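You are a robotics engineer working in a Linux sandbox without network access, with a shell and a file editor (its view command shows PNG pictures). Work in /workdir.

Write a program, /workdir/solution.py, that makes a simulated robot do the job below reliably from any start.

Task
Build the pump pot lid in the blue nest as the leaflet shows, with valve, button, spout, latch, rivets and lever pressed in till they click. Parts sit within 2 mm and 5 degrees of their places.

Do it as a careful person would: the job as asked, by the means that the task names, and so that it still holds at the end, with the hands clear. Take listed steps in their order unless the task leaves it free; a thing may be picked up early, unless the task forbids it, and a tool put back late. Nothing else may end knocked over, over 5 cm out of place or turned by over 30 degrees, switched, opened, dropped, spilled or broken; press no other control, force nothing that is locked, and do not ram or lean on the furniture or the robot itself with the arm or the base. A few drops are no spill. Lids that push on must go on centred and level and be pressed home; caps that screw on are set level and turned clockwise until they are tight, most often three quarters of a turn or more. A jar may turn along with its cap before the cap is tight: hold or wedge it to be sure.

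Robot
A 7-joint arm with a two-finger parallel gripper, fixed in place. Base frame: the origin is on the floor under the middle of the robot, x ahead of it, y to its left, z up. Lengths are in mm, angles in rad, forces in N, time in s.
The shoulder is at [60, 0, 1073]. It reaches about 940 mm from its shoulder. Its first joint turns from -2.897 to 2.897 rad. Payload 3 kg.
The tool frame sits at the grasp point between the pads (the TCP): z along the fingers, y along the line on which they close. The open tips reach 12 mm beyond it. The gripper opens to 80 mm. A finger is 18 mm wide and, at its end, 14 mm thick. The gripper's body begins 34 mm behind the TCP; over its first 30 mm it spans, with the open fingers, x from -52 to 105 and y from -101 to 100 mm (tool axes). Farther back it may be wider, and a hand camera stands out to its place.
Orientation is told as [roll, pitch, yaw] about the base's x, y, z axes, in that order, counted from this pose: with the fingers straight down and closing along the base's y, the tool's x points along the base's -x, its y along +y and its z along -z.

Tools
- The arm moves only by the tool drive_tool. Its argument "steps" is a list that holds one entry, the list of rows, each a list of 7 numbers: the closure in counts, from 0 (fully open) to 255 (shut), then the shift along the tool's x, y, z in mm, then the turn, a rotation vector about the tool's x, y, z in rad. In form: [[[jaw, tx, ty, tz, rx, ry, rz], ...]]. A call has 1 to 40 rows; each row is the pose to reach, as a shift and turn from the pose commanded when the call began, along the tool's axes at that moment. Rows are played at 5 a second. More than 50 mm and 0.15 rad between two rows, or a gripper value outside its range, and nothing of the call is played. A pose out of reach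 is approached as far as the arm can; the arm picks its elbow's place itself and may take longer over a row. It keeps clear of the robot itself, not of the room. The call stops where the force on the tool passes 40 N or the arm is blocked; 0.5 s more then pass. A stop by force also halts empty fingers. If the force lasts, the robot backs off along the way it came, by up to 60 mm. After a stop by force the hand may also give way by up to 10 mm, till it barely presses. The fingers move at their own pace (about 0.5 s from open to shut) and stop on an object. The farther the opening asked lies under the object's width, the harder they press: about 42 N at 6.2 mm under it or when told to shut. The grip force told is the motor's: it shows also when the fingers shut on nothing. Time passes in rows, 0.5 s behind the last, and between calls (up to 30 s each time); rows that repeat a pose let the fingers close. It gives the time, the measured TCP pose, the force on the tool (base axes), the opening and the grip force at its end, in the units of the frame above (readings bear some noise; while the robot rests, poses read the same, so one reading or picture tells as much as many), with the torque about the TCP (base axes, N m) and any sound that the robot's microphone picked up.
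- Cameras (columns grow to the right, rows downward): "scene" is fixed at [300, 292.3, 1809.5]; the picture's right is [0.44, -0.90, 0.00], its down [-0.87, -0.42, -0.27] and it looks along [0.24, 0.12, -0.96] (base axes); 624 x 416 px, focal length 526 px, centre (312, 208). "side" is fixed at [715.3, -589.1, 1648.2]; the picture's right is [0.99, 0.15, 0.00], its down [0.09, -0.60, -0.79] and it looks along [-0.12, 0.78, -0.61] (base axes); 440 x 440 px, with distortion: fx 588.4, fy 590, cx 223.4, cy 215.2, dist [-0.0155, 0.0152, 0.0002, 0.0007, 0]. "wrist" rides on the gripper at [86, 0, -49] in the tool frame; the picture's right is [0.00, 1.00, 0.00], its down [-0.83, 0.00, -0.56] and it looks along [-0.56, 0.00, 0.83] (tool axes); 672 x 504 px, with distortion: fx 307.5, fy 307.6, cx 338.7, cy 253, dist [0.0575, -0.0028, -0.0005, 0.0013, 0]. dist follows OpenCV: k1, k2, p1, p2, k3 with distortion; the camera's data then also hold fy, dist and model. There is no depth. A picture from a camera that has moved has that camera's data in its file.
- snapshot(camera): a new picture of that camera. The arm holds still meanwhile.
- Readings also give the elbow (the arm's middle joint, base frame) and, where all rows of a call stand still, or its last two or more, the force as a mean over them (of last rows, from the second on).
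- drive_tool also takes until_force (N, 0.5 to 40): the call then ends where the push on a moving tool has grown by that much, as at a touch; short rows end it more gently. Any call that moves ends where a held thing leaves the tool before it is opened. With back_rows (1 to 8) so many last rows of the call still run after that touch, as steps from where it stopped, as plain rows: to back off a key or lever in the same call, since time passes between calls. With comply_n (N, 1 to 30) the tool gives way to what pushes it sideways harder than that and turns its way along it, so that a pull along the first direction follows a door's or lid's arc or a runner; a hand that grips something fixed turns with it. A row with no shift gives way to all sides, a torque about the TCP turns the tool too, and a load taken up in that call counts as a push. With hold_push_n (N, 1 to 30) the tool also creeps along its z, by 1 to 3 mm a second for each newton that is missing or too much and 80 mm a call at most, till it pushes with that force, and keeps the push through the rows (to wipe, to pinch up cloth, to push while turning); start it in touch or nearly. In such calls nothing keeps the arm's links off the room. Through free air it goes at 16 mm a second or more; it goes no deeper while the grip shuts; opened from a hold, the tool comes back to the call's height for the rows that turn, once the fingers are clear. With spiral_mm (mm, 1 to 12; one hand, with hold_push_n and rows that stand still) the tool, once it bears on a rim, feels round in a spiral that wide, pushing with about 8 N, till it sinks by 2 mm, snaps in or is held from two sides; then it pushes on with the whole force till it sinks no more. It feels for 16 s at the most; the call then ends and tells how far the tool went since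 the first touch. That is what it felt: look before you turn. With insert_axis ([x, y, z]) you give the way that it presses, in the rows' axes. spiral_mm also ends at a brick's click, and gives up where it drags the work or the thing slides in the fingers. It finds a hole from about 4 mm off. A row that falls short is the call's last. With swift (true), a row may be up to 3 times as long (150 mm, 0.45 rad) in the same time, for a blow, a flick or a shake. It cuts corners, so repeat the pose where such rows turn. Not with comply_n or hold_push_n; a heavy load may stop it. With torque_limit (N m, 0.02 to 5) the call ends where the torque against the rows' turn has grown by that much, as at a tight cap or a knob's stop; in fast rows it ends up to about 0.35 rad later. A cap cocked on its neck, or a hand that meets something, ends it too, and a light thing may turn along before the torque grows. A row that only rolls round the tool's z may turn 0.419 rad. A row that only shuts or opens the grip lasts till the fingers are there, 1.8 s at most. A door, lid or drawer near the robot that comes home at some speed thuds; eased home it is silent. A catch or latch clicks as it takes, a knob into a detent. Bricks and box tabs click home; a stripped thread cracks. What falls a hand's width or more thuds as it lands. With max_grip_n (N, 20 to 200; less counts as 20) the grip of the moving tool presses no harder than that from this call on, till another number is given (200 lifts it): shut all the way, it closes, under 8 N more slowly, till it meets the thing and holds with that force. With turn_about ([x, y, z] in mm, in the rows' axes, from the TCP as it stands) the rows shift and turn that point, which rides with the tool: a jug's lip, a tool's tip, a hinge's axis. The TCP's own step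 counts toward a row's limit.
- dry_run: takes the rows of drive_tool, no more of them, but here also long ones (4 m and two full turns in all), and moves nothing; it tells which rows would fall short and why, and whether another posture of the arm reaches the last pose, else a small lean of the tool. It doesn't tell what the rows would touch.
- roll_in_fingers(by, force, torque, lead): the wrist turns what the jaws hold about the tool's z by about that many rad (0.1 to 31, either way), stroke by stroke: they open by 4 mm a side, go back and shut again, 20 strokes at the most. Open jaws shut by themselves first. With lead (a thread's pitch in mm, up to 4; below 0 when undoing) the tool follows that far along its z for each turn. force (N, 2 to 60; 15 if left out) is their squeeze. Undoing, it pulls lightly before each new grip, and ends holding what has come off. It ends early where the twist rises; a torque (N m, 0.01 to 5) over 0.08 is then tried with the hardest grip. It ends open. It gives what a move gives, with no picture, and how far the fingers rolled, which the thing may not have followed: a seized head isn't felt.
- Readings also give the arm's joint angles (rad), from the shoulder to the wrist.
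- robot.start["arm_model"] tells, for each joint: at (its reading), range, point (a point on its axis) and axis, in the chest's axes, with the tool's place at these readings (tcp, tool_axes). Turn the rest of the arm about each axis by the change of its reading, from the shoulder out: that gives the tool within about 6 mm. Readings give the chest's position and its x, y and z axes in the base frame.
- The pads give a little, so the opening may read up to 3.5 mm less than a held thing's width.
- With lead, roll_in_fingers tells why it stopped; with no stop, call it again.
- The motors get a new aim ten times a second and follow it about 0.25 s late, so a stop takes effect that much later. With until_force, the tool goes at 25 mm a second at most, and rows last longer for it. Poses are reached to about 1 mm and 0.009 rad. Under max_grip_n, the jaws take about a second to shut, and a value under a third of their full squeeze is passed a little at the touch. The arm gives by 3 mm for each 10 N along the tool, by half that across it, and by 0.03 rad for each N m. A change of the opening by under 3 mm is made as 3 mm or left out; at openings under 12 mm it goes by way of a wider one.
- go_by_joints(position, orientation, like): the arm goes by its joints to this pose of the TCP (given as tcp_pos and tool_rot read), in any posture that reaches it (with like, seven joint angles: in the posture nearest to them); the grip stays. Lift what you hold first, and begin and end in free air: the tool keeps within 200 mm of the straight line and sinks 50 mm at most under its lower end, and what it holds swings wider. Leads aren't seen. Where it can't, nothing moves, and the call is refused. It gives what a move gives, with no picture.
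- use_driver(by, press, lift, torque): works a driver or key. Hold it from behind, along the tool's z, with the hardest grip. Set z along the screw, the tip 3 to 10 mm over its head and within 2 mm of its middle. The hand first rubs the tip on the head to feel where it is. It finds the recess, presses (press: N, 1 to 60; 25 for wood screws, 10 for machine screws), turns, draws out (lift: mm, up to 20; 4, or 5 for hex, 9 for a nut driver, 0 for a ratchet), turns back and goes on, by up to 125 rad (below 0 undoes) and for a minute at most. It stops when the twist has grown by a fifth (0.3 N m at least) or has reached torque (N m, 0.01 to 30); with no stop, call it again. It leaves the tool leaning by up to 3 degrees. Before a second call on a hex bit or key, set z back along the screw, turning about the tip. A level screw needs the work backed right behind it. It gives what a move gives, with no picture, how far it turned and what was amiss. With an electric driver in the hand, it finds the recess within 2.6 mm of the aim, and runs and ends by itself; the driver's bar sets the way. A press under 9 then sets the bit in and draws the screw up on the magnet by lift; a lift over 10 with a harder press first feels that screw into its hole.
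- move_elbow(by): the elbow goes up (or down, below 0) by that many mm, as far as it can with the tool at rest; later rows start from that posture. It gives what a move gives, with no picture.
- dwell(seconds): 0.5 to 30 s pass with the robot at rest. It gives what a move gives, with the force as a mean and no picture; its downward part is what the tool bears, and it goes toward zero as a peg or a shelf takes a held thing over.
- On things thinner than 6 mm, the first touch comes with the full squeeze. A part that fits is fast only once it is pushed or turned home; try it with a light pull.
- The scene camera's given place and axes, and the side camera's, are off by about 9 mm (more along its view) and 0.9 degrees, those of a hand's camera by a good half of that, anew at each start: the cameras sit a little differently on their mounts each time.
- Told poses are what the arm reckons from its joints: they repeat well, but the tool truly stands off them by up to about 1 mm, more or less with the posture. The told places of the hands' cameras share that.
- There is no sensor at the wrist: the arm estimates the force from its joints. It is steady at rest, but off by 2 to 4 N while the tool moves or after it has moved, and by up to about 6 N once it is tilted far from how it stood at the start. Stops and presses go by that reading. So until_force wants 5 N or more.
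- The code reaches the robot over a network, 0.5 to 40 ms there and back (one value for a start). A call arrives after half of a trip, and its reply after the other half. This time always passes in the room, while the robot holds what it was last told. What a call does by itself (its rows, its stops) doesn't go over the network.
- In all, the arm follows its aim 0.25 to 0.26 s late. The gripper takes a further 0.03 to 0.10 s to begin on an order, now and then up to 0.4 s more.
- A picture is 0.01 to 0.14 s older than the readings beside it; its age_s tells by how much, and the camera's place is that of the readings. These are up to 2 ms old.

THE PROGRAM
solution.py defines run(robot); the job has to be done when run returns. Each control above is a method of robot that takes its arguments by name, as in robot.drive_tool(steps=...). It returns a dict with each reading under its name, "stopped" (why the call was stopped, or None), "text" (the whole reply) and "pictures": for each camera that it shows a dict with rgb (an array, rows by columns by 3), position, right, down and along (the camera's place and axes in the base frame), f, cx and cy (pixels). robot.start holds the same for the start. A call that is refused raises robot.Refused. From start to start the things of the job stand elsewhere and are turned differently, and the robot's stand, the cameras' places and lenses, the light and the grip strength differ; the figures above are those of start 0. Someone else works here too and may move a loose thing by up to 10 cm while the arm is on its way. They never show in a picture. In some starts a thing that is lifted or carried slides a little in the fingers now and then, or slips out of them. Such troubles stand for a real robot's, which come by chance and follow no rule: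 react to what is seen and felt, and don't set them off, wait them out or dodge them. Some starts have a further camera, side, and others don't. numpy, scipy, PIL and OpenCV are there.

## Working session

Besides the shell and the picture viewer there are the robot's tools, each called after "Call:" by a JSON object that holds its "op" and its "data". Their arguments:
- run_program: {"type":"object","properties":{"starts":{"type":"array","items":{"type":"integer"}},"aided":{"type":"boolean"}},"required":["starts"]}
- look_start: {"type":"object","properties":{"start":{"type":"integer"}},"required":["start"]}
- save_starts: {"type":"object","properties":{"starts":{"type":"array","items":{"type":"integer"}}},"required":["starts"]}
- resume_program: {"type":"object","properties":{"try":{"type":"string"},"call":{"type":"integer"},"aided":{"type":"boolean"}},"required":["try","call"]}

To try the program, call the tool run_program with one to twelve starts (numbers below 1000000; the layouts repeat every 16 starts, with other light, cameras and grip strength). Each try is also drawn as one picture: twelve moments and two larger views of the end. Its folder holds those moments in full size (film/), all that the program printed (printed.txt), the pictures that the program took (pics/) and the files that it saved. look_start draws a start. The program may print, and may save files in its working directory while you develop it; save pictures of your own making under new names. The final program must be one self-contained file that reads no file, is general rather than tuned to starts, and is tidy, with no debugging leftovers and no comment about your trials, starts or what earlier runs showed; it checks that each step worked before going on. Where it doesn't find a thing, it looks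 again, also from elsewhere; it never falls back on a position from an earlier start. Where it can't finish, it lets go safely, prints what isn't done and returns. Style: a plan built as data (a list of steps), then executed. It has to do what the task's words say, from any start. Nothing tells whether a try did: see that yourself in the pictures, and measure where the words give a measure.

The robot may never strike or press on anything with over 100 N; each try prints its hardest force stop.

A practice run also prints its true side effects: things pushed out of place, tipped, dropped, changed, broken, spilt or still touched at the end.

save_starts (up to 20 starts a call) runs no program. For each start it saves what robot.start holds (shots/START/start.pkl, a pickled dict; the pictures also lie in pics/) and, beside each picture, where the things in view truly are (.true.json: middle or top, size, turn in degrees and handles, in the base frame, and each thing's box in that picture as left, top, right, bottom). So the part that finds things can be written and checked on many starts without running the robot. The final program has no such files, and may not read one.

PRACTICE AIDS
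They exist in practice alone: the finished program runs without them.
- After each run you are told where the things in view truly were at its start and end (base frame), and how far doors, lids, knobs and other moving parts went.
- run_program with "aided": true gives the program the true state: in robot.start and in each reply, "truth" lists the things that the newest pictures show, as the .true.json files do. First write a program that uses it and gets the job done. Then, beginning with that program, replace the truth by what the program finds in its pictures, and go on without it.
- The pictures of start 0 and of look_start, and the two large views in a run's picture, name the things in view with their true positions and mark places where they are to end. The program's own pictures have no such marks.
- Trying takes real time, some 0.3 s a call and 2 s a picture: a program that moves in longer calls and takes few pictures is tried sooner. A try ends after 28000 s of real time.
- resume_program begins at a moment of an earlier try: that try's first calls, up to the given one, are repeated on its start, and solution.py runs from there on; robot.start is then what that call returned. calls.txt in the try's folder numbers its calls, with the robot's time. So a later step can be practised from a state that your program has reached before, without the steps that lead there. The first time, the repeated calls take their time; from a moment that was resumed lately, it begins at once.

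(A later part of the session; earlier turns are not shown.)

```bash
cd /workdir/dev; cat p80_scout.py
```

```text
# ---------------------------------------------------------------------------
# Going about over the bench and looking at it
# ---------------------------------------------------------------------------

CAMERA = shift(86, 0, -49) @ turn(Y * -math.radians(34)) @ turn(Z * math.pi / 2)
BENCH_HEIGHT = 750.0
HEADROOM = 20.0

# Place in the jig's frame, distance, the tool's yaw from the arm's heading, and its lean.
NEST_VIEWS = [((0, -20, 15), 230, yaw, lean) for yaw, lean in ((-1.5, 0.55), (0.0, 0.0), (1.5, 0.0), (3.0, 0.6))]
BENCH_VIEWS = [((-200, -10, 0), 340, 3.0, 0.6), ((220, -10, 0), 340, 3.0, 0.6),
               ((250, -40, 0), 340, 0.0, 0.5), ((-280, -20, 0), 340, 0.0, 0.5)]


def find_jig(view):
    """The jig's pose from a fixed camera's picture, or None."""
    blue = cv2.GaussianBlur(colour_share(view.rgb, "blue"), (0, 0), 1) > 0.5
    _, _, sizes, centres = cv2.connectedComponentsWithStats(blue.astype(np.uint8))
    best, most = None, 0.6
    for size, place in zip(sizes[1:, 4], view.on_level(centres, BENCH_HEIGHT + NEST_TOP)[1:]):
        if 1500 < size * (norm(place - view.eye) / view.focal[0]) ** 2 < 9000:
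            guesses = [level(*place[:2], BENCH_HEIGHT, yaw) for yaw in np.arange(72) * math.tau / 72]
            for _, guess in match(view, JIG, guesses, 20, keep=2):
                where = fit([view], JIG, guess, (20, 20, 1, 0.002, 0.002, 0.2), reaches=(3, 2, 2))
                score = agreement([view], JIG, where)
                if score > most:
                    best, most = level(*where[:3, 3], bearing(where[:3, 0])), score
    return best


SHOTS = [0]  #dbg
def say(*a):  #dbg
    print(*[(("[" + " ".join(f"{k:.1f}" if abs(k) > .15 else f"{k:.2f}".replace("0.", ".") for k in x) + "]") if isinstance(x, np.ndarray) else f"{x:.2f}" if isinstance(x, float) else x) for x in a], file=open("say.txt", "a"))  #dbg
def keep(view, tag, items):  #dbg
    pickle.dump(dict(picture=view.picture, pose=view.pose, tool=view.tool, opening=view.opening, items=[(p.name, w) for p, w in items]), open(f"v{view.number:03d}{tag}.pkl", "wb"))  #dbg
import pickle  #dbg
np.set_printoptions(suppress=True, linewidth=200)  #dbg
class Scout:
    """Moves the hand through free air and keeps the knowledge of the bench up to date."""

    def __init__(self, robot):
        self.robot, self.arm = robot, Arm(robot)
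        self.mount, self.bench, self.views = np.eye(4), None, []
        self.load, self.held = None, None

    def snap(self):
        self.arm.rest()
        reply = self.robot.snapshot(camera="wrist")
        picture = reply["pictures"]["wrist"]
        self.truth = reply.get("truth", [])  #dbg
        view = View(picture, self.mount)
        view.tool = view.told @ inverse(CAMERA)
        view.fingers = [(finger_shape(round(self.arm.opening)), view.tool)]
        self.arm.learn(view.tool)
        view.picture, view.opening, view.number = picture, self.arm.opening, SHOTS[0]; SHOTS[0] += 1  #dbg
        return view

    def travel(self, goal, opening=None):
        """Goes up, across and down to the goal, as low as the things on the way allow."""
        arm, terrain = self.arm, Terrain(self.bench, self.bench.things)
        outline = [HAND_BODY, finger_points(round(arm.opening)), finger_points(round(opening or arm.opening))]
        if self.load is not None:
            outline.append(apply(self.held, self.load.part.skin))
        height = max(where[2, 3] + HEADROOM - terrain.clearance(terrain.wide, where, np.vstack(outline))[0]
                     for where in [arm.at, *arm.between(arm.at, goal, 12.0, 0.08)])
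        over = raised(goal, max(0.0, height - goal[2, 3]))
        if height > arm.at[2, 3] + 3:
            arm.rise(height - arm.at[2, 3])
        if not arm.move(over, opening=opening) or height > goal[2, 3] and not arm.move(goal, until_force=12):
            slipped = self.load is not None and arm.opening < 1
            raise Trouble(f"the {self.load.part.name} slipped out" if slipped else "the hand was held up on its way")

    def viewpoint(self, place, distance, yaw, lean):
        """A tool pose near this yaw and lean from which the camera has the place in its middle."""
        terrain = Terrain(self.bench, self.bench.things)
        heading = bearing(place - self.arm.model.shoulder)
        choices = itertools.product(heading + np.arange(-1.8, 3.4, 0.3), (0.6, 0.45, 0.3, 0.15, 0.0, -0.15), (0, 25, 50, 90))
        for choice in sorted(choices, key=lambda c: abs(c[0] - yaw) + 3 * abs(c[1] - lean) + c[2] / 40):
            tool = tool_pose((0, 0, 0), *choice[:2])
            tool = shift(place - apply(tool @ CAMERA, Z * (distance + choice[2]))) @ tool
            if terrain.hand_clearance(tool, round(self.arm.opening)) > HEADROOM and self.arm.model.posture(tool)[0] > 0.25:
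                return tool
        raise Trouble("there is no place to look from")

    def look(self, place, distance, lean, yaw=None, opening=None):
        self.travel(self.viewpoint(place, distance, self.arm.yaw if yaw is None else yaw, lean), opening)
        return self.snap()

    def tour(self, stations):
        views = []
        for spot, distance, yaw, lean in stations:
            place = apply(self.bench.jig.pose, spot)
            views.append(self.look(place, distance, lean, bearing(place - self.arm.model.shoulder) + yaw, FULL_OPENING))
        return views

    def locate_jig(self):
        """Finds the jig with the fixed camera, swinging the arm aside if it is in the way."""
        picture, home = self.robot.start["pictures"]["scene"], self.arm.at
        for swing in (-0.7, 0.7, None):
            jig = find_jig(View(picture))
            if jig is not None:
                self.bench = Bench(jig, self.arm.model.shoulder)
                return
            if swing is not None:
                self.arm.move(shift(self.arm.model.shoulder) @ turn(Z * swing) @ shift(-self.arm.model.shoulder) @ home)
                picture = self.robot.snapshot(camera="scene")["pictures"]["scene"]
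        raise Trouble("the jig isn't to be seen")

    def refine_mount(self, views, reaches):
        """Fits the camera's mount and the fixtures' places together."""
        fixtures = self.bench.fixtures

        def unpack(state):
            poses = [nudge(thing.pose, np.r_[x, y, state[6], 0, 0, yaw])
                     for thing, (x, y, yaw) in zip(fixtures, state[7:].reshape(-1, 3))]
            return self.mount @ nudge(np.eye(4), state[:6]), poses

        def sights(state):
            mount, poses = unpack(state)
            return [(view, view.told @ mount, thing.part.shape, where, view.fingers)
                    for view in views for thing, where in zip(fixtures, poses)]

        self.mount, poses = unpack(adjust(sights, [6, 6, 6, 0.01, 0.01, 0.01, 10] + [10, 10, 0.05] * len(fixtures), reaches))
        for thing, where in zip(fixtures, poses):
            thing.pose = where
        for view in views:
            view.pose = view.told @ self.mount
        self.bench.lay_grid()

    def calibrate(self):
        """Learns how the camera truly sits on the hand, from pictures of the jig taken all round it."""
        views, jig = self.tour(NEST_VIEWS), self.bench.jig
        slopes, places = [np.c_[np.zeros((3, 3)), 0.1 * np.eye(3)]], [np.zeros(3)]
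        for view in views:
            for _, guess in match(view, JIG, [jig.pose], 35, keep=1):
                seen = fit([view], JIG, guess, (10, 10, 10, 0.01, 0.01, 0.05), reaches=(6, 4, 2, 2))
                slopes.append(np.c_[np.eye(3), -view.told[:3, :3]])
                places.append(seen[:3, 3])
        if len(places) < 4:
            raise Trouble("the jig isn't where the fixed camera showed it")
        solution = np.linalg.lstsq(np.vstack(slopes), np.concatenate(places), rcond=None)[0]
        self.mount, jig.pose = shift(solution[3:]), level(*solution[:3], bearing(seen[:3, 0]))
        self.refine_mount(views, (5, 3, 2))
        if agreement(views, JIG, jig.pose) < LIKELY:
            raise Trouble("the pictures of the jig don't agree")
        self.views = views

    def survey(self, parts):
        """Finds the rack and these parts."""
        bench = self.bench
        self.views += self.tour(BENCH_VIEWS)
        bench.chart(self.views)
        bench.rack = rack = bench.find(self.views, RACK)
        if rack is not None:
            rack.pose = level(*rack.pose[:2, 3], bench.top, bearing(rack.pose[:3, 0]))
            bench.fixtures.append(rack)
            self.views.append(self.look(rack.middle, 200, 0.3))
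        self.refine_mount(self.views, (4, 3, 2, 2))
        for part in sorted(parts, key=SEARCH_ORDER.index):
            thing = bench.find(self.views, part)
            if thing is not None:
                bench.parts.append(thing)
        bench.chart(self.views)
        for view in self.views: keep(view, "survey", [])  #dbg
        self.dump("survey")  #dbg
        say("mount", self.mount[:3, 3], "top", bench.top, " ".join(f"{t.part.name[:3]}{t.score:.2f}" for t in bench.things))  #dbg

    def dump(self, tag):  #dbg
        b = self.bench  #dbg
        pickle.dump(dict(jig=b.jig.pose, room=b.room, foreign=b.foreign, area=b.area, mount=self.mount, at=self.arm.at, start={k: v for k, v in self.robot.start.items() if k != "pictures"}, fixtures=[(t.part.name, t.pose) for t in b.fixtures], parts=[(t.part.name, t.pose) for t in b.parts]), open(f"state_{tag}.pkl", "wb"))  #dbg
    def err(self, part, where):  #dbg
        m = apply(where, part.middle)  #dbg
        return min((m - t["centre"] for t in self.truth if t["name"].endswith(part.name)), key=norm, default=np.zeros(0)).round(1)  #dbg
    def inspect(self, thing):
        """The thing as two close pictures show it, there or near by; None if they don't."""
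        bench, part = self.bench, thing.part
        for _ in range(2):
            views = [self.look(thing.middle, 150 + part.radius, lean) for lean in (0.6, 0.0)]
            seen = [bench.settle(views, part, thing.pose, bench.solids())]
            if seen[-1].score < SURE:
                seen.append(bench.examine(views, part, thing.middle, 0.5 * part.radius + 5, bench.solids()))
            if seen[-1] is None or seen[-1].score < SURE:
                seen.append(bench.find(views, part))
            best = max(filter(None, seen), key=lambda thing: thing.score)
            bench.polish(best)
            say("inspect", part.name, views[0].number, [t and round(float(t.score), 2) for t in seen], difference(best.pose, thing.pose)[:3], "err", self.err(part, best.pose))  #dbg
            for view in views: keep(view, "inspect", [(part, best.pose)])  #dbg
            if best.score < LIKELY + 0.08:
                return None
            if norm(best.middle - thing.middle) < 40:
                break
            thing = best
        return best

    def search(self, part, near):
        """Looks for the part round a place, and then all over the bench; adds it to the known things."""
        bench = self.bench
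        around = [(apply(inverse(bench.jig.pose), near), 280, yaw, 0.45) for yaw in (0.0, 1.5)]
        for stations in (around, BENCH_VIEWS, NEST_VIEWS):
            views = self.tour(stations)
            thing = bench.find(views, part)
            for view in views: keep(view, "search", [])  #dbg
            say("search", part.name, thing and thing.score)  #dbg
            thing = thing and self.inspect(thing)
            if thing is not None:
                bench.parts.append(thing)
                return thing
        raise Trouble(f"the {part.name} isn't to be found")

    def locate(self, thing):
        """Measures the thing afresh, wherever it has got to."""
        self.bench.parts.remove(thing)
        seen = self.inspect(thing)
        if seen is None:
            seen = self.search(thing.part, thing.middle)
            self.bench.parts.remove(seen)
        thing.pose = seen.pose
        self.bench.parts.append(thing)
```

```bash
cd /workdir/dev; cat p85_worker.py p90_main.py; cat tail_j.py st.py s1.py w1.py show.py
```

```text
# ---------------------------------------------------------------------------
# Handling a part
# ---------------------------------------------------------------------------

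HOVER = 50.0
TOUCH = 8.0
SOFT_GRIP, FIRM_GRIP = 20, 200
SLIDES = (1.5, 3.0, 4.5, 6.0, 8.0)
TIPS = [turn(axis * angle) for axis, angle in ((X, 0.05), (X, -0.05), (Y, 0.06), (Y, -0.06))]
PECKS = (0 * X, 0 * X, 1.3 * X, -1.3 * X, 1.3 * Y, -1.3 * Y)


class Handler(Scout):
    """Takes a part, carries it and sets it down. held is the load's pose in the tool's frame."""

    def take(self, thing, move):
        arm, part = self.arm, thing.part
        self.travel(raised(move.source @ move.tool, HOVER), move.hold.opening)
        arm.lift_elbow()
        view, others = self.snap(), self.bench.solids(thing)
        if len(view.visible(part.shape, move.source, view.in_the_way(others, thing.middle, part.radius))) > 20:
            seen = fit([view], part, move.source, (0.3, 0.3, 0.2, 0.003, 0.003, 0.01), others, (3, 2))
            score = edge_match([view], part, seen, others)
            say(" hover", view.number, score, difference(seen, move.source)[:3])  #dbg
            keep(view, "hover", [(part, seen)])  #dbg
            if score < 0.35:
                raise Trouble(f"the {part.name} isn't where it was")
            move.source = seen
        grip = move.source @ move.tool
        if not (arm.move(raised(grip, 8), until_force=TOUCH + 2) and arm.move(grip, step=2.5, until_force=TOUCH)):
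            if arm.at[2, 3] > grip[2, 3] + 1.5:
                raise Trouble(f"the fingers met something at the {part.name}")
        arm.set_jaws(0, max_grip_n=SOFT_GRIP if part in (SPRING, BELLOWS) else FIRM_GRIP)
        say(" grip", arm.opening, move.hold.width, difference(arm.at, grip)[:3])  #dbg
        if not max(0.8, move.hold.width - 4.5) < arm.opening < move.hold.width + 1.5:
            arm.set_jaws(move.hold.opening)
            raise Trouble(f"the fingers didn't get the {part.name}")
        self.bench.parts.remove(thing)
        self.load, self.width = thing, arm.opening
        self.held = shift(apply(inverse(arm.at), grip[:3, 3]) * (1, 0, 1)) @ inverse(move.tool)
        arm.rise(30, until_force=20)

    def holding(self):
        return self.load is not None and self.arm.opening > max(0.5 * self.width, self.width - 6)

    def let_go(self, where, opening):
        """Opens the fingers and lifts them clear; the load is then expected at this pose."""
        self.load.pose = where
        self.bench.parts.append(self.load)
        self.load = None
        self.arm.set_jaws(opening)
        self.arm.rise(35, until_force=20)

    def see_load(self, view, move):
        """Measures how the load sits in the fingers, where it may have tipped, or slid downward at any time."""
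        part, guess = self.load.part, view.tool @ self.held
        if not self.holding():
            raise Trouble(f"the {part.name} slipped out")
        ways = [-Z] + [way for way in [-guess[:3, :3] @ move.source[2, :3]] if way[2] > -0.9]
        ways += [unit(sum(ways))] * (len(ways) - 1)
        spread = (0.4, 0.3, 0.4, 0.03, 0.02, 0.01)
        tipped = [view.tool @ tip @ self.held for tip in TIPS]
        slid = [shift(way * length) @ guess for way in ways for length in SLIDES]
        seen, score = best_fit([view], part, [guess, *tipped, *slid], spread, pivot=view.tool)
        if score < 0.6:
            guesses = [seen, *(shift(way * length) @ where for way in ways for length in SLIDES for where in tipped)]
            seen, score = best_fit([view], part, guesses, spread, pivot=view.tool)
        say(" load", view.number, score, difference(seen, guess)[:3], rotvec(inverse(view.tool) @ seen @ inverse(self.held)), "err", self.err(part, seen))  #dbg
        if score > 0.35:
            self.held = inverse(view.tool) @ seen
        elif move.berth.base is not None:
            keep(view, "aim", [(part, seen)])  #dbg
            raise Trouble(f"the {part.name} sits askew in the fingers")

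    def aim(self, move):
        """The load's goal, measured from here."""
        view, base, part = self.snap(), move.berth.base, self.load.part
        self.see_load(view, move)
        load = view.tool @ self.held
        if base is None:
            keep(view, "aim", [(part, load)])  #dbg
            return move.target
        others = [*self.bench.solids(base), (part.shape, load)]
        seen = fit([view], base.part, base.pose, (0.4, 0.4, 0.2, 0.002, 0.002, 0.004), others, (3, 2, 2))
        say(" base", edge_match([view], base.part, seen, others), difference(seen, base.pose))  #dbg
        keep(view, "aim", [(part, load), (base.part, seen)])  #dbg
        return seen @ inverse(base.pose) @ move.target

    def lower(self, move):
        """Lowers the load into its berth and gives its pose there."""
        arm, berth, target = self.arm, move.berth, move.target

        def tool_at(height):
            return raised(target, height) @ inverse(self.held)

        def is_in():
            height = (arm.at @ self.held)[2, 3] - target[2, 3]
            return berth.base is None or height < max(move.short + 2.5, min(berth.entry - 3, 6))

        for peck in PECKS[:None if berth.tips else 2]:
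            for _ in range(3):
                self.travel(tool_at(berth.entry + 16))
                arm.lift_elbow()
                target = self.aim(move)
                if norm(difference(tool_at(berth.entry + 16), arm.aim) * (1, 1, 0, 60, 60, 60)) < 3:
                    break
            target = shift(arm.at[:3, :3] @ peck * (1, 1, 0)) @ target
            for height, step in ((berth.entry + 8, 45), (berth.entry + 3, 2.5), (move.short - 1.5 * (move.short == 0), 2.5)):
                if not arm.move(tool_at(height), step=step, until_force=TOUCH):
                    break
            say(" down", difference(arm.at, tool_at(0))[:3], arm.force, LOG[-1][-1])  #dbg
            if not is_in() and self.holding() and not berth.tips:
                arm.feel_in(4)
                say(" FEEL", difference(arm.at, tool_at(0))[:3], arm.force, [l[-40:] for l in LOG[-1][-1]])  #dbg
            if is_in():
                return target
            arm.move(tool_at(berth.entry + 16), until_force=20)
        raise Trouble(f"the {self.load.part.name} doesn't go in")

    def put_back(self, move):
        """Sets the load down where it came from; if it has fallen, it is expected under the hand."""
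        where, part = move.source, self.load.part
        if self.holding():
            with contextlib.suppress(Trouble):
                self.travel(raised(where, part.peg + 15) @ inverse(self.held))
            self.arm.move(raised(where, 0.5) @ inverse(self.held), step=3.0, until_force=TOUCH)
        if not self.holding():
            below = apply(self.arm.at @ self.held, part.middle)
            where = level(*below[:2], self.bench.height(below)) @ part.rests[0]
        self.let_go(where, move.hold.opening)

    def carry(self, thing, move, forces=()):
        """Takes the thing to the move's berth and presses it in with these forces; True if it got there."""
        say(" move", thing.part.name, move.cost, "w", move.hold.width, "lean", *[round(math.degrees(math.acos(min(1, -(w @ move.tool)[2, 2]))) * np.sign((w @ move.tool)[2, 0])) for w in (move.source, move.target)], "short", move.short, move.berth.base.part.name.upper() if move.berth.base else "ASIDE")  #dbg
        try:
            self.take(thing, move)
            target = self.lower(move)
        except Trouble as trouble:
            print(f"Trying again, as {trouble}.")
            say("TROUBLE", trouble)  #dbg
            if self.load is not None:
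                self.put_back(move)
            return False
        if forces and move.short < 1.5 and self.arm.at[2, 2] < -0.95:
            self.arm.press(forces)
            say(" pressed", (self.arm.at @ self.held)[2, 3] - target[2, 3])  #dbg
        self.let_go(target, move.hold.opening)
        return True

    def push(self, thing, forces):
        """Presses on the thing's top with the fingertips: shut, or on the cover open to the width of its collar."""
        arm, opening = self.arm, 52 if thing.part is COVER else 0
        top = apply(thing.pose, thing.part.crown) + Z * TIP
        terrain = Terrain(self.bench, [other for other in self.bench.things if other is not thing])
        tools = [tool_pose(top, yaw) for yaw in bearing(top - arm.model.shoulder) + np.arange(-1.5, 3.0, 0.1)]
        tool = max(tools, key=lambda tool: min(terrain.clearance(terrain.easy, tool, finger_points(opening))[0], 4)
                   + min(terrain.clearance(terrain.wide, tool, HAND_BODY)[0], 10) - 0.1 * abs(arm.model.split(tool)[1] - arm.yaw))
        self.travel(raised(tool, 22), opening)
        if arm.move(raised(tool, 12), until_force=TOUCH):
            arm.move(raised(tool, -1.5), step=2.5, until_force=TOUCH)
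        say(" touch", thing.part.name, arm.at[2, 3] - top[2], arm.force, LOG[-1][-1])  #dbg
        arm.press(forces)
        say(" pushed", arm.at[2, 3] - top[2], arm.force)  #dbg
        arm.move(raised(tool, 30))


# ---------------------------------------------------------------------------
# Building
# ---------------------------------------------------------------------------

FIRM, LIGHT = (12, 19, 25, 30, 33, 36), (12, 16)
TRIES = 9


class Builder(Handler):
    def __init__(self, robot):
        super().__init__(robot)
        self.clicked = []

    def sockets(self, thing):
        """The free holes of the rack in which this thing could stand, unless it stands in one."""
        bench, part = self.bench, thing.part
        berths = [Berth(bench.rack.pose @ socket, bench.rack, part.peg - part.proud, 7.0)
                  for socket in part.sockets if bench.rack and not bench.in_rack(thing)]
        return [berth for berth in berths
                if all(other is thing or other.distance(berth.pose[None, :3, 3])[0] > 8 for other in bench.parts)]

    def next_move(self, thing, seats):
        """What to move next, and how: the thing toward a seat or the rack, or first a neighbour that hinders the hand."""
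        bench = self.bench
        near = sorted((other for other in bench.parts if other is not thing and thing.gap_to(other) < HAND_ROOM
                       and not bench.in_rack(other)), key=thing.gap_to)
        for count, mover in enumerate([thing, *near]):
            move = Planner(bench, self.arm, thing, without=near[:count]).best_move(seats, self.sockets(thing))
            if move and mover is not thing:
                self.locate(mover)
                move = Planner(bench, self.arm, mover).move_aside(shunned=[thing])
            if move:
                return mover, move
        raise Trouble(f"there is no way to take the {thing.part.name}")

    def is_ready(self, thing, steps):
        """Whether the thing is out of the way and will be easy to build in when its turn comes."""
        bench, seats, to_come = self.bench, {JIG: self.bench.jig.pose}, []
        if thing.part.sockets and bench.rack:
            return bench.in_rack(thing)
        if thing.gap_to(bench.jig) < 8:
            return False
        for step in steps:
            seats[step.part] = seats[step.base] @ step.seat
            if step.part is thing.part:
                break
            to_come.append(Thing(step.part, seats[step.part]))
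        return bench.from_nest(thing) > NEST_ROOM or bool(Planner(bench, self.arm, thing, to_come).move_between(
            thing.pose, [Berth(seats[thing.part], slack=10)], EASY))

    def stage(self, thing, steps):
        """Brings the thing to the rack or to a bare place, as far as there is a way."""
        for _ in range(TRIES):
            self.locate(thing)
            if self.is_ready(thing, steps):
                return
            self.carry(*self.next_move(thing, []))

    def prepare(self, steps):
        """Stands the pegs in the rack and clears the nest, while there is still room for the hand to lean."""
        bench = self.bench
        for part, count in collections.Counter(step.part for step in steps).items():
            for _ in range(count - sum(thing.part is part for thing in bench.parts)):
                with contextlib.suppress(Trouble):
                    self.search(part, bench.jig.middle)
        for _ in range(2):
            for thing in sorted(bench.parts, key=lambda thing: (-thing.part.radius, bench.from_nest(thing))):
                with contextlib.suppress(Trouble):
                    if not self.is_ready(thing, steps):
                        self.stage(thing, steps)
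        self.dump("prepared")  #dbg

    def settle_lid(self):
        """Presses the lid back down in the nest; a push on the spout's bracket can tip it."""
        for thing in self.clicked:
            if thing.part is BUTTON:
                self.push(thing, LIGHT)

    def misfit(self, thing, seat):
        """Looks at the thing in its seat. Gives how far it is beside and above it, and how well it matches there."""
        bench, part, base = self.bench, thing.part, seat.base
        views = [self.look(thing.middle, 140 + part.radius, lean) for lean in (0.0, 0.6)]
        others = bench.solids(base)
        under = fit(views, base.part, base.pose, (0.4, 0.4, 0.2, 0.002, 0.002, 0.004), others, (3, 2, 2))
        goal = under @ inverse(base.pose) @ seat.pose
        guesses = [raised(goal, height) for height in (0, 2.5, 5, 8)]
        seen, score = best_fit(views, part, guesses, (1, 1, 1, 0.02, 0.02, 0.03), bench.solids(thing))
        off = difference(seen, goal)
        say(" SEATED", part.name, views[0].number, score, "base", edge_match(views, base.part, under, others), off[:3], "tilt", math.degrees(tilt(seen)), "yaw", off[5] * 57.3, "err", self.err(part, seen))  #dbg
        for view in views: keep(view, "seated", [(part, seen), (base.part, under)])  #dbg
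        thing.pose = seen @ inverse(goal) @ seat.pose
        return norm(off[:2]) + part.radius * tilt(seen) / 3, off[2], score

    def finish(self, thing, seat, step):
        """Pushes the thing home if it needs that; True if it then sits as it should."""
        arm = self.arm
        if step.clicks:
            if arm.clicks - arm.pops <= len(self.clicked) and not seat.tips:
                self.push(thing, FIRM)
            beside, above, score = self.misfit(thing, seat)
            return arm.clicks - arm.pops > len(self.clicked)
        beside, above, score = self.misfit(thing, seat)
        if thing.part is COVER and (above > 1.8 or beside > 2.2):
            self.push(thing, LIGHT)
            beside, above, score = self.misfit(thing, seat)
        return score > 0.4 and beside < 2.6 and above < 2.2

    def build(self, step):
        bench = self.bench
        base = next(thing for thing in bench.fixtures if thing.part is step.base)
        seat = Berth(base.pose @ step.seat, base, step.entry, step.slack, step.tips)
        thing = min((thing for thing in bench.parts if thing.part is step.part), key=bench.from_nest, default=None)
        thing = thing or self.search(step.part, bench.jig.middle)
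        for _ in range(TRIES):
            self.locate(thing)
            mover, move = self.next_move(thing, [seat])
            if move.berth is not seat:
                self.carry(mover, move)
            elif self.carry(thing, move, FIRM if step.clicks else ()) and self.finish(thing, seat, step):
                thing.pose = level(*thing.pose[:2, 3], seat.pose[2, 3], bearing((seat if step.part.round else thing).pose[:3, 0]))
                bench.parts.remove(thing)
                bench.fixtures.append(thing)
                self.clicked += [thing] * step.clicks
                return
            elif step.part in (LATCH, SPOUT):
                self.settle_lid()
        raise Trouble(f"the {step.part.name} won't go in")

    def secure(self):
        """Presses the clicked parts in again, the latest first, if one of them was heard to come loose."""
        for thing in self.clicked[::-1] * 2:
            if self.arm.clicks - self.arm.pops < len(self.clicked) and thing.part not in (SPOUT, VALVE):
                self.push(thing, FIRM)
        if self.arm.clicks - self.arm.pops < len(self.clicked):
            raise Trouble("a part has come loose again")

    def withdraw(self):
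        """Sets down what the fingers hold and takes the hand well clear."""
        if self.load is not None:
            self.arm.move(raised(self.arm.aim, self.bench.top - self.arm.at[2, 3]), step=5.0, until_force=TOUCH)
            self.let_go(self.arm.at @ self.held, self.arm.opening + 2 * JAW_GAP)
        self.arm.rise(max(0.0, BENCH_HEIGHT + 260 - self.arm.at[2, 3]), until_force=20)


# ---------------------------------------------------------------------------
# The plan
# ---------------------------------------------------------------------------

@dataclasses.dataclass
class Step:
    """A part, what it goes on and where; how far it goes in, and how far short of that it may be let go.

    tips tells that the seat juts out of the nest, so that pressing beside its hole would tip the lid.
    """
    part: Part
    base: Part
    seat: np.ndarray
    entry: float
    slack: float = 0.0
    clicks: bool = False
    tips: bool = False


PLAN = [
    Step(HOUSING, JIG, shift(0, 0, 12), entry=19),
    Step(VALVE, HOUSING, shift(0, 0, 28.5), entry=10, clicks=True),
    Step(SPRING, HOUSING, shift(0, 0, 18), entry=23, slack=2),
    Step(BELLOWS, HOUSING, shift(0, 0, 18), entry=33, slack=2),
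    Step(BUTTON, HOUSING, shift(0, 0, 58.6), entry=7, clicks=True),
    Step(LATCH, HOUSING, shift(0, 58.3, 53.6), entry=21, slack=10, clicks=True),
    Step(SPOUT, HOUSING, shift(0, -81, 38), entry=24.8, clicks=True, tips=True),
    Step(COVER, HOUSING, shift(0, 0, 50.8), entry=24),
    *(Step(RIVET, COVER, shift(*place, 11.6), entry=12.5, slack=5, clicks=True) for place in RIVET_PLACES),
    Step(LEVER, COVER, shift(42, 0, 11.8), entry=7.2, clicks=True),
]


def run(robot):
    builder, to_do = Builder(robot), list(PLAN)
    try:
        builder.locate_jig()
        builder.calibrate()
        builder.survey([step.part for step in PLAN])
        builder.prepare(PLAN)
        while to_do:
            builder.build(to_do[0])
            builder.secure()
            del to_do[0]
        print("The lid is built.")
    except (Trouble, robot.Refused) as trouble:
        print(f"Stopped, as {trouble}. Not done: {', '.join(step.part.name for step in to_do)}.")
    finally:  #dbg
        builder.dump("end")  #dbg
        open("log.txt", "w").write("\n".join(" ".join(map(str, row)) for row in LOG))  #dbg
    with contextlib.suppress(robot.Refused):
        builder.withdraw()


def run(robot):
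    arm = Arm(robot); m = arm.model
    def go(j):
        T = m.forward(np.array(j))[0]
        rot = Rotation.from_matrix((T @ inverse(FINGERS_DOWN))[:3, :3]).as_euler("xyz")
        t0 = arm.reply["t"]; j0 = np.array(arm.reply["joint angles"])
        P = np.array([m.forward(j0 + s * (np.array(j) - j0))[0][:3, 3] for s in np.linspace(0, 1, 30)])
        d = unit(P[-1] - P[0]); dev = np.linalg.norm(np.cross(P - P[0], d), axis=1).max(); sink = min(P[0, 2], P[-1, 2]) - P[:, 2].min()
        try:
            r = robot.go_by_joints(position=T[:3, 3].tolist(), orientation=rot.tolist(), like=list(j))
        except robot.Refused as e:
            print("REFUSED", e, "dev", round(dev), "sink", round(sink)); return
        arm._read(r); arm.aim = arm.at
        print("dt", round(r["t"] - t0, 2), "maxdj", np.abs(np.array(j) - j0).max().round(2), "dev", round(dev), "sink", round(sink), "err", difference(arm.at, T).round(2), "dj", (np.array(r["joint angles"]) - j).round(2), LOG[-1][-1], round(T[2,3]))
    print(m.home)
    go([0.8, 0.4, 0.0, 2.0, 0.0, 0.8, 0.0])
    go([0.8, 0.4, 0.0, 2.0, 0.0, 0.8, 1.0])
    go([0.5, 0.3, 0.0, 2.2, 2.3, 0.5, -2.5])
    arm.rise(-30); print(arm.reply["joint angles"]); arm.rise(30); print(arm.reply["joint angles"])
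    go([1.3, 0.3, 0.1, 2.1, -1.3, 0.9, -0.7])
    go([0.3, 0.3, 0.0, 2.2, 0.5, -0.4, -0.5])
    go([0.3, 0.3, 0.0, 2.2, -2.6, 0.4, 2.0])
    go([0.8, 0.4, 0.6, 2.0, 0.0, 0.8, 0.0])
    go([0.8, 0.4, 0.0, 2.0, 0.0, 0.8, 0.0])
    go([0.8, 0.41, 0.0, 2.0, 0.0, 0.8, 0.0])
    go([0.8, 0.75, 0.0, 1.9, 0.0, 0.5, 0.0])
    go([1.2, 0.75, 0.0, 1.9, 0.0, 0.5, 0.0])
    print(arm.reply["text"])
from show import *
class R:
    def __init__(s,start): s.start=start
def restore(run,tag='end'):
    run=glob.glob(f'/workdir/runs/{run}')[0]; d=pickle.load(open(f'{run}/state_{tag}.pkl','rb'))
    w=Builder(R(d['start'])); b=w.bench=Bench(d['jig'],w.arm.model.shoulder); b.room,b.foreign,b.area=d['room'],d['foreign'],d['area']; w.mount=d['mount']; w.arm.told=w.arm.aim=d['at']
    b.fixtures+=[Thing(NAMES[n],p) for n,p in d['fixtures'][1:]]; b.rack=next((t for t in b.fixtures if t.part is RACK),None); b.parts=[Thing(NAMES[n],p) for n,p in d['parts']]
    w.views=[lv(f) for f in sorted(glob.glob(run+'/v*survey.pkl'))]
    return w,b
def chart(b):
    im=np.dstack([b.area*80,np.minimum(b.room*3,255),np.minimum(b.foreign*2,255)]).astype(np.uint8)
    for th in b.things: im[b.cells(th.skin)]=255
    return np.ascontiguousarray(im[::-1])
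if __name__=='__main__':
    grid([chart(restore(r,'survey')[1]) for r in sys.argv[1:]],2)
# offline planning of the whole sequence
from data import *
from multiprocessing import Pool
class R:
    def __init__(s,k): s.start=pickle.load(open(f'/workdir/shots/{k}/start.pkl','rb'))
def lean(T): return round(math.degrees(math.acos(min(1,-T[2,2])))*(1 if T[2,0]>0 else -1))
class Dry(Builder):
    def locate(s,t): pass
    def dump(s,t): s.txt.append('||')
    def finish(s,*a): s.arm.clicks+=1; return True
    def search(s,p,n): raise Trouble('no '+p.name)
    def carry(s,t,m,f=()):
        b=m.berth.base; out=f"{t.part.name[:3]}{'A' if b is None else 'R' if b.part is RACK else ':'}{m.cost:.1f}"
        l=[lean(x@m.tool) for x in(m.source,m.target)]
        if max(map(abs,l))>5 and b is not None: out+=f'({l[0]},{l[1]})'
        if m.short>.5 and b is not None and b.part is not RACK: out+=f's{m.short:.0f}'
        if b is None or b.part is RACK or m.cost>1.2 or m.short>.5: s.txt.append(out)
        t.pose=m.target; return True
def setup(s):
    mount,jig,rack=pickle.load(open(f'cal{s}.pkl','rb')); jig=level(*jig[:3,3],bearing(jig[:3,0])); rack=level(*rack[:3,3],bearing(rack[:3,0]))
    found,room,foreign=pickle.load(open(f'found{s}.pkl','rb'))
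    w=Dry(R(s)); b=w.bench=Bench(jig,w.arm.model.shoulder); b.rack=Thing(RACK,rack); b.fixtures.append(b.rack); b.room,b.foreign=room,foreign
    b.parts=[Thing(NAMES[n],p) for n,p in found]; w.txt=[]
    return w,b
def one(s):
    w,b=setup(s); t=time.time(); w.prepare(PLAN)
    for step in PLAN:
        try: w.build(step)
        except Trouble as e: w.txt.append(f'FAIL {e}'); break
    return ' '.join(w.txt)+f' {time.time()-t:.0f}s'
if __name__=='__main__':
    S=[int(a) for a in sys.argv[1:]] or range(16)
    for s,r in zip(S,Pool(2).imap(one,S)): print(s,r,flush=True)
from s1 import *
def why(pl,hold,where,slack):
    terrain=pl.terrain; tool=where@hold.tool
    fingers = np.vstack([finger_points(hold.opening), finger_points(hold.width)])
    tips = terrain.clearance(terrain.tight, tool, fingers, hold.spots)
    hand = terrain.clearance(terrain.wide, tool, HAND_BODY, hold.spots)
    k=np.argmin(hold.costs+20*(np.minimum(tips,hand-4)+slack<0))
    margin,wrist=pl.arm.model.posture(tool)
    wr=terrain.clearance(terrain.wide, np.eye(4), (wrist[:, None] + circle_points(45, -58)).reshape(-1, 3))[0]
    c=pl.end_costs(hold,where,slack)[0]+hold.costs
    return f'lean {lean(tool)} w{hold.width} cost {c.min():.1f} hc {hold.costs[k]:.1f} tips {tips[k]:.1f} hand {hand[k]:.0f} margin {margin:.2f} wrist {wr:.0f}'
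def table(w,b,thing,where,slack,sel=lambda h:True):
    pl=Planner(b,w.arm,thing)
    for h in holds_of(thing.part):
        T=where@h.tool
        if T[2,2]<-.42 and abs(T[2,1])<.1 and sel(h): print(why(pl,h,where,slack))
if __name__=='__main__':
    w,b=setup(4); print(b.rack.pose.round(2), b.jig.pose.round(2))
    for t in b.parts: print(t.part.name,t.middle.round(0),apply(inverse(b.jig.pose),t.middle).round(0),round(math.degrees(tilt(t.pose))))
    t=next(t for t in b.parts if t.part is SPOUT)
    table(w,b,t,b.rack.pose@SPOUT.sockets[0],7,lambda h:h.width<25 and h.width>20)
from data import *
NAMES.update(jig=JIG,rack=RACK)
def lv(f):
    o=pickle.load(open(f,'rb')); v=View(o['picture']); v.pose=o['pose']; v.tool=o['tool']; v.fingers=[(finger_shape(round(o['opening'])),v.tool)]; v.name=os.path.basename(f)[:-4]
    v.items=[(NAMES[n],w) for n,w in o['items']]; return v
def tile(v,size=400,k=1.5,marks=True):
    p,w=v.items[0]; m=apply(w,p.middle); half=max(45,k*p.radius*v.focal[0]/norm(m-v.eye))
    items=[(q.shape,x,[(r.shape,y) for r,y in v.items if r is not q]) for q,x in v.items] if marks else []
    im=overlay(v,items,v.project(m),half,size/2/half); return cv2.resize(im,(size,size))
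if __name__=='__main__':
    run=glob.glob(f'/workdir/runs/{sys.argv[1]}')[0]; fs=[f for a in sys.argv[2:] for f in sorted(glob.glob(f'{run}/v{a}*.pkl'))]
    n=len(fs); cols=min(n,4 if n>6 or n==4 else 3)
    grid([tile(lv(f),int(os.environ.get('S',320 if n>3 else 420)),float(os.environ.get('K',1.6)),not os.environ.get('RAW')) for f in fs],cols)
```

```bash
cd /workdir/runs; ls; cat 015_start11/printed.txt; tail -25 015_start11/say.txt; echo; tail -22 015_start11/log.txt | cut -c1-230
```

```text
002_start2
003_start0
004_start7
005_start0
006_start0
006_start1
006_start2
006_start3
006_start4
006_start5
006_start6
006_start7
007_start10
007_start11
007_start12
007_start13
007_start14
007_start15
007_start8
007_start9
008_start5
009_start0
009_start10
009_start11
009_start5
010_start0
010_start10
010_start11
010_start5
011_start0
011_start11
011_start12
011_start5
012_start0
013_start0
014_start0
015_start10
015_start11
015_start12
015_start14
015_start2
015_start4
016_start11
Stopped, as the hand was held up on its way. Not done: housing, valve, spring, bellows, button, latch, spout, cover, rivet, rivet, rivet, lever.
 base 0.76 [-.06 -.03 .01 -.00 .00 -.00]
 down [0.4 -0.3 0.8] [2.6 -0.9 6.3] []
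inspect latch 27 [0.83] [0.2 -0.3 0.3] err [-1.0 0.2 -0.5]
inspect rivet 29 [0.83] [0.2 0.2 .05] err [-1.5 0.8 0.3]
 move rivet 3.53 w 13 lean -25 65 short 6.03 RACK
 hover 31 0.79 [-.07 -.07 .09]
 grip 11.30 13 [0.5 .09 0.3]
 load 32 0.77 [-.14 .00 0.5] [-.00 .05 .00] err [-0.4 -.10 0.3]
 base 0.93 [0.2 -0.2 .01 -.00 -.00 -.00]
 down [0.3 -0.3 6.8] [3.1 -2.5 -0.5] []
inspect rivet 33 [0.83] [.03 -.11 0.9] err [-0.9 0.3 0.5]
inspect rivet 35 [0.87] [-.07 0.2 .08] err [-0.8 0.9 .10]
 move rivet 1.49 w 24.20 lean -10 -10 short 0.00 ASIDE
 hover 37 0.84 [-0.2 .06 .13]
 grip 23.00 24.20 [0.2 -0.3 0.5]
 load 38 0.75 [-0.2 -.06 .09] [-.02 .00 .00] err [-0.7 0.2 -0.3]
 down [-0.7 0.6 0.2] [0.4 -0.5 3.8] []
inspect rivet 39 [0.88] [-0.8 -1.3 0.4] err [-1.0 0.3 0.3]
 move rivet 3.31 w 13 lean 45 -45 short 6.64 RACK
 hover 41 0.82 [0.2 -0.2 .01]
 grip 11.30 13 [-.08 -.13 -0.3]
 load 42 0.89 [-.05 .11 .08] [.00 -.01 -.00] err [-1.0 1.6 0.6]
 base 0.83 [.10 .09 0.3 -.00 -.00 .00]
 down [0.9 -0.3 14.4] [.00 -1.0 0.7] ['stopped in row 4: touch']
 FEEL [-0.6 1.5 5.2] [1.6 -0.4 0.4] ['since the first touch: [-1.4, 2.1, -8.9]', 'd bears again, or is held from two sides']

294.4 [243.2 525.  842.4] [0.6, -0.1, -0.7] 30.8 [0.64, 0.47, 0.57, 2.18, -0.45, 0.6, 0.0] []
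299.8 [230.8 529.5 816.2] [1.9, -0.4, 0.0] 19.1 [1.06, 0.55, 0.38, 2.13, -1.39, 1.0, -0.64] []
301.0 [230.5 529.7 816.1] [1.2, -0.4, -0.4] 19.1 [1.31, 0.51, 0.12, 2.14, -1.29, 0.89, -0.67] ['out of reach, approached as far as the arm can: row 1']
301.7 [230.6 529.6 815.9] [1.2, -0.3, -0.4] 19.1 [1.31, 0.51, 0.12, 2.14, -1.29, 0.89, -0.67] []
304.0 [230.2 529.  774.1] [1.8, -0.1, -0.5] 19.1 [1.34, 0.61, 0.08, 2.1, -1.34, 0.85, -0.59] []
305.3 [230.1 528.9 766. ] [2.9, -0.7, -0.1] 19.1 [1.34, 0.63, 0.08, 2.09, -1.35, 0.85, -0.58] []
306.3 [230.1 528.9 765.9] [2.6, -0.9, -0.6] 11.3 [1.34, 0.63, 0.08, 2.09, -1.35, 0.85, -0.58] []
308.0 [229.5 528.8 796.6] [1.4, -0.3, -1.2] 11.3 [1.33, 0.55, 0.09, 2.13, -1.31, 0.86, -0.63] []
308.8 [229.8 529.1 835.6] [3.0, -0.9, -0.9] 11.3 [1.31, 0.46, 0.12, 2.16, -1.26, 0.88, -0.7] []
312.6 [492.8 321.7 836.7] [0.3, 0.3, -0.3] 11.3 [-0.18, 0.87, 0.53, 1.84, -2.37, -0.58, 0.97] []
313.8 [493.2 322.1 819.2] [0.4, -0.6, -0.4] 11.3 [-0.19, 0.92, 0.53, 1.84, -2.36, -0.55, 0.93] []
314.7 [493.2 322.1 819.3] [1.8, 0.0, -0.2] 11.3 [-0.16, 0.9, 0.48, 1.85, -2.29, -0.56, 0.87] ['out of reach, approached as far as the arm can: row 1']
315.4 [493.1 322.1 819.3] [1.8, 0.0, -0.1] 11.3 [-0.16, 0.9, 0.48, 1.85, -2.29, -0.56, 0.87] []
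316.5 [493.8 321.7 812.6] [1.8, -0.7, 0.6] 11.3 [-0.13, 0.9, 0.46, 1.83, -2.3, -0.57, 0.89] []
317.5 [493.9 321.4 807.1] [1.0, 1.1, 0.0] 11.3 [-0.13, 0.92, 0.46, 1.83, -2.3, -0.56, 0.88] []
318.9 [494.1 321.3 804.4] [0.0, -1.0, 0.7] 11.3 [-0.13, 0.92, 0.46, 1.83, -2.29, -0.56, 0.88] ['stopped in row 4: touch']
323.4 [492.6 323.1 795.2] [1.6, -0.4, 0.4] 11.3 [-0.13, 0.95, 0.45, 1.82, -2.28, -0.55, 0.85] ['the tool went since the first touch: [-1.4, 2.1, -8.9]', 'stopped in row 2: it sank and bears again, or is held from two sides']
324.4 [492.6 323.1 795.2] [1.2, -0.9, 0.8] 19.5 [-0.13, 0.95, 0.45, 1.82, -2.28, -0.55, 0.84] []
326.3 [492.4 323.3 830.2] [0.5, 0.7, 0.0] 19.5 [-0.15, 0.87, 0.5, 1.84, -2.34, -0.57, 0.95] []
327.6 [490.3 334.3 833.7] [1.9, 0.8, -0.6] 19.5 [0.07, 0.78, 0.46, 1.71, -2.86, -0.57, 1.66] ['out of reach, approached as far as the arm can: row 3 (row 3: joint 5, 6 at its end (1 is at the shoulder); short by 4.0 mm and 0.07 ra
328.4 [486.9 332.9 832. ] [-0.1, -0.3, 0.3] 19.5 [0.14, 0.75, 0.4, 1.73, -2.87, -0.56, 1.72] ['out of reach, approached as far as the arm can: row 1 (row 1: joint 5, 6 at its end (1 is at the shoulder); short by 1.0 mm and 0.07 ra
330.6 [428.5 403.8 846.9] [0.6, 0.2, -0.1] 19.5 [0.52, 0.66, 0.21, 1.72, -2.87, -0.57, 1.95] ['out of reach, approached as far as the arm can: row 3 (row 3: joint 5, 6 at its end (1 is at the shoulder); short by 31.0 mm and 0.035 
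```

```bash
cd /workdir/runs; cat 015_start10/printed.txt; cat 015_start10/say.txt | cut -c1-170 | head -120
```

```text
Trying again, as the fingers met something at the spout.
Trying again, as the fingers met something at the spout.
Trying again, as the fingers met something at the spout.
Trying again, as the hand was held up on its way.
Trying again, as the hand was held up on its way.
Trying again, as the hand was held up on its way.
Trying again, as the hand was held up on its way.
The lid is built.
mount [1.9 -2.2 6.5] top 750.29 jig1.00 rac0.92 cov0.80 hou0.74 bel0.83 but0.82 lat0.84 lev0.81 val0.74 spr0.76 spo0.78 riv0.89 riv0.85 riv0.86
inspect cover 9 [0.82] [-.01 0.2 0.2] err [-0.8 0.8 0.6]
 move cover 0.05 w 58.80 lean 0 0 short 0.00 ASIDE
 hover 11 0.75 [0.2 -.08 -.02]
 grip 58.40 58.80 [0.2 -0.4 -0.3]
 load 12 0.67 [.12 -.11 -.06] [.00 .00 -.01] err [-0.3 .00 0.6]
 down [0.4 0.2 0.3] [2.6 -0.6 2.4] []
inspect cover 13 [0.79] [.08 -1.1 -.02] err [-0.6 0.5 0.5]
inspect button 15 [0.85] [-.05 -.08 -0.2] err [-1.1 .00 0.6]
 move button 0.39 w 50 lean 20 20 short 0.00 ASIDE
 hover 17 0.80 [.14 .06 0.2]
 grip 49.10 50 [0.3 -.01 -.11]
 load 18 0.69 [.14 -.07 0.2] [-.00 -.00 .00] err [-0.3 0.2 0.6]
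 down [-.05 0.3 0.4] [2.4 -1.1 5.1] []
inspect button 19 [0.87] [-0.4 -.05 .09] err [-0.2 -.00 0.7]
inspect spout 21 [0.79] [-.07 0.2 .07] err [-0.5 -0.4 0.4]
 move spout 0.27 w 33 lean 0 0 short 0.00 ASIDE
 hover 23 0.84 [0.2 -.04 .06]
TROUBLE the fingers met something at the spout
inspect spout 24 [0.79] [-.02 .09 -.06] err [-0.5 -0.3 0.3]
 move spout 0.21 w 33 lean 0 0 short 0.00 ASIDE
 hover 26 0.78 [-.03 -0.2 .06]
TROUBLE the fingers met something at the spout
inspect spout 27 [0.8] [.04 -.14 .02] err [-0.5 -0.5 0.3]
 move spout 0.21 w 33 lean 0 0 short 0.00 ASIDE
 hover 29 0.79 [.03 .04 .00]
TROUBLE the fingers met something at the spout
inspect spout 30 [0.8] [-.10 .15 .01] err [-0.6 -0.3 0.3]
 move spout 0.21 w 33 lean 0 0 short 0.00 ASIDE
 hover 32 0.80 [.01 -.04 .03]
 grip 32.50 33 [0.4 .06 .09]
 load 33 0.71 [-.14 .10 .05] [-.03 -.00 .00] err [-1.1 0.5 0.3]
 down [0.6 0.9 0.9] [2.0 -0.6 3.5] []
inspect spout 34 [0.8] [0.4 1.2 0.3] err [-0.5 1.2 0.2]
 move spout 2.63 w 33 lean -25 65 short 4.71 RACK
 hover 36 0.72 [.06 -.02 .03]
 grip 32.20 33 [-0.7 -0.2 .07]
 load 37 0.87 [0.4 -.12 -0.2] [-.01 -.00 .00] err [0.2 -0.2 -1.2]
 base 0.96 [0.4 -0.2 -0.2 -.00 -.00 .00]
 down [0.6 0.4 4.0] [0.9 0.7 -1.7] []
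inspect spout 38 [0.68] [0.2 0.2 -.04] err [-0.2 0.3 -0.3]
inspect latch 40 [0.88] [-.11 0.6 .08] err [-1.0 1.2 0.6]
 move latch 4.55 w 24 lean 35 -55 short 7.00 RACK
 hover 42 0.81 [-.04 -0.3 -.04]
 grip 23.10 24 [0.3 0.2 0.6]
 load 43 0.72 [0.2 0.3 -0.2] [.00 -.01 -.00] err [-0.2 0.5 0.3]
 base 0.74 [.12 .13 -.12 -.00 .00 -.00]
 down [.08 0.5 7.5] [2.9 1.4 2.5] []
inspect latch 44 [0.83] [-0.7 -.11 0.9] err [-0.8 1.3 0.2]
inspect rivet 46 [0.88] [0.4 .04 -.09] err [-0.8 0.2 1.0]
 move rivet 1.10 w 13 lean 0 0 short 0.00 ASIDE
 hover 48 0.84 [-0.2 .07 -.05]
 grip 11.60 13 [-0.4 -.04 0.6]
 load 49 0.74 [-.06 -.13 -.12] [-.01 .01 .00] err [-0.4 1.0 -.00]
 down [0.4 0.4 -.12] [1.5 -0.7 3.4] []
inspect rivet 50 [0.85] [-0.8 -0.6 -0.3] err [-1.0 0.7 0.5]
 move rivet 3.61 w 13 lean -25 65 short 6.03 RACK
 hover 52 0.82 [.05 .06 .05]
 grip 11.60 13 [.05 .00 -.00]
 load 53 0.66 [0.7 -0.5 0.7] [.01 .07 .00] err [1.0 -1.4 0.8]
 base 0.93 [.01 -.03 .02 -.00 -.00 -.00]
 load 54 0.69 [.02 .03 -1.5] [.00 .00 .00] err [0.7 -1.3 -0.2]
 base 0.96 [.02 0.2 -.07 -.00 .00 -.00]
 down [-.15 0.5 12.9] [-0.9 2.1 1.7] ['stopped in row 4: touch']
 FEEL [2.1 -2.5 3.1] [2.1 3.1 2.4] ['since the first touch: [2.1, -3.0, -9.9]', 'd bears again, or is held from two sides']
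inspect rivet 55 [0.81] [-.12 -0.5 .03] err [-0.9 0.2 0.4]
inspect rivet 57 [0.85] [-.12 -.08 -.01] err [-0.4 .10 0.9]
 move rivet 7.57 w 15.30 lean 40 40 short 1.01 ASIDE
 hover 59 0.80 [.01 -0.3 .03]
 grip 13.50 15.30 [0.2 -0.2 0.6]
 load 60 0.77 [0.2 .03 .01] [-.00 -.00 -.00] err [-.00 0.5 0.2]
 down [-0.7 0.3 1.4] [2.1 0.4 .00] []
inspect rivet 61 [0.86] [-2.8 1.1 .09] err [-.00 0.4 0.9]
 move rivet 0.25 w 13 lean 10 10 short 0.00 ASIDE
 hover 63 0.88 [-.12 -.04 -.00]
 grip 11.60 13 [-0.2 0.3 0.6]
 load 64 0.75 [0.6 -0.9 0.2] [-.00 -.06 .00] err [-0.2 -0.6 -1.1]
 load 65 0.77 [.02 -.03 .04] [.00 .00 -.00] err [-0.4 -0.5 -0.9]
 down [-0.4 -0.2 -0.7] [2.6 -1.4 0.3] ['stopped in row 2: touch']
inspect rivet 66 [0.82] [-1.4 0.7 -0.2] err [-0.6 .00 0.5]
 move rivet 4.06 w 13 lean -25 65 short 7.00 RACK
 hover 68 0.82 [.13 -.07 -.08]
 grip 11.60 13 [.13 -0.2 -.00]
 load 69 0.63 [.01 0.7 0.6] [.01 .06 .00] err [-0.5 2.3 1.2]
 base 0.99 [0.3 -0.3 -.06 -.00 -.00 -.00]
 load 70 0.70 [.01 .02 -3.0] [.00 .00 .00] err [-0.4 2.7 -2.6]
 base 0.98 [0.5 -0.2 -.02 -.00 -.00 -.00]
 down [-0.3 0.2 11.6] [3.7 -1.3 3.3] ['stopped in row 5: touch']
 FEEL [1.3 3.2 1.2] [3.5 2.2 1.3] ['since the first touch: [1.6, 3.0, -10.3]', 'd bears again, or is held from two sides']
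inspect rivet 71 [0.85] [-0.2 -0.3 .03] err [.10 -0.6 0.5]
inspect rivet 73 [0.89] [0.2 0.3 -.03] err [-1.0 1.0 1.1]
 move rivet 0.37 w 13 lean -5 -5 short 0.00 ASIDE
 hover 75 0.82 [0.2 -0.5 -.06]
 grip 11.60 13 [0.2 0.5 0.2]
 load 76 0.77 [-0.4 -0.4 -.09] [-.01 .06 -.00] err [-0.9 0.5 -0.2]
 down [-0.6 0.6 .13] [2.3 -2.3 5.1] []
inspect rivet 77 [0.87] [-1.9 1.5 -.11] err [-1.1 0.3 0.7]
 move rivet 4.91 w 13 lean -30 60 short 7.00 RACK
 hover 79 0.82 [-.02 -.08 -.08]
 grip 11.40 13 [-0.2 -.12 0.7]
TROUBLE the hand was held up on its way
inspect rivet 80 [0.85] [0.7 0.3 -0.2] err [-0.4 0.6 0.4]
 move rivet 0.19 w 13 lean -10 -10 short 0.00 ASIDE
 hover 82 0.82 [-.03 .05 .04]
 grip 11.60 13 [0.3 .10 0.5]
 load 83 0.77 [-.02 0.2 0.5] [-.00 .01 .00] err [-1.0 0.3 .10]
 down [0.2 0.4 -0.3] [3.0 0.4 0.9] ['stopped in row 2: touch']
inspect rivet 84 [0.87] [0.2 0.3 -.14] err [-1.0 0.2 0.6]
 move rivet 0.18 w 13 lean -5 -5 short 0.00 ASIDE
 hover 86 0.85 [.05 -0.2 -.03]
 grip 11.80 13 [0.3 -0.4 0.4]
 load 87 0.25 [0.2 .00 0.2] [.01 -.01 -.00] err [-0.3 -.00 -2.1]
 down [-0.2 -0.4 -1.7] [3.7 0.9 1.4] []
inspect rivet 88 [0.87] [-1.0 -.04 -0.5] err [-0.2 0.8 0.3]
 move rivet 0.16 w 13 lean -5 -5 short 0.00 ASIDE
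 hover 90 0.84 [.04 -.14 -.02]
 grip 11.60 13 [-.02 .04 -0.9]
 load 91 0.26 [.04 -0.5 -.11] [.01 .06 -.00] err [-0.4 -0.3 -2.2]
 down [0.5 0.2 -1.4] [1.4 1.2 0.9] []
inspect rivet 92 [0.88] [1.2 -0.4 -0.4] err [-0.9 0.5 0.4]
```

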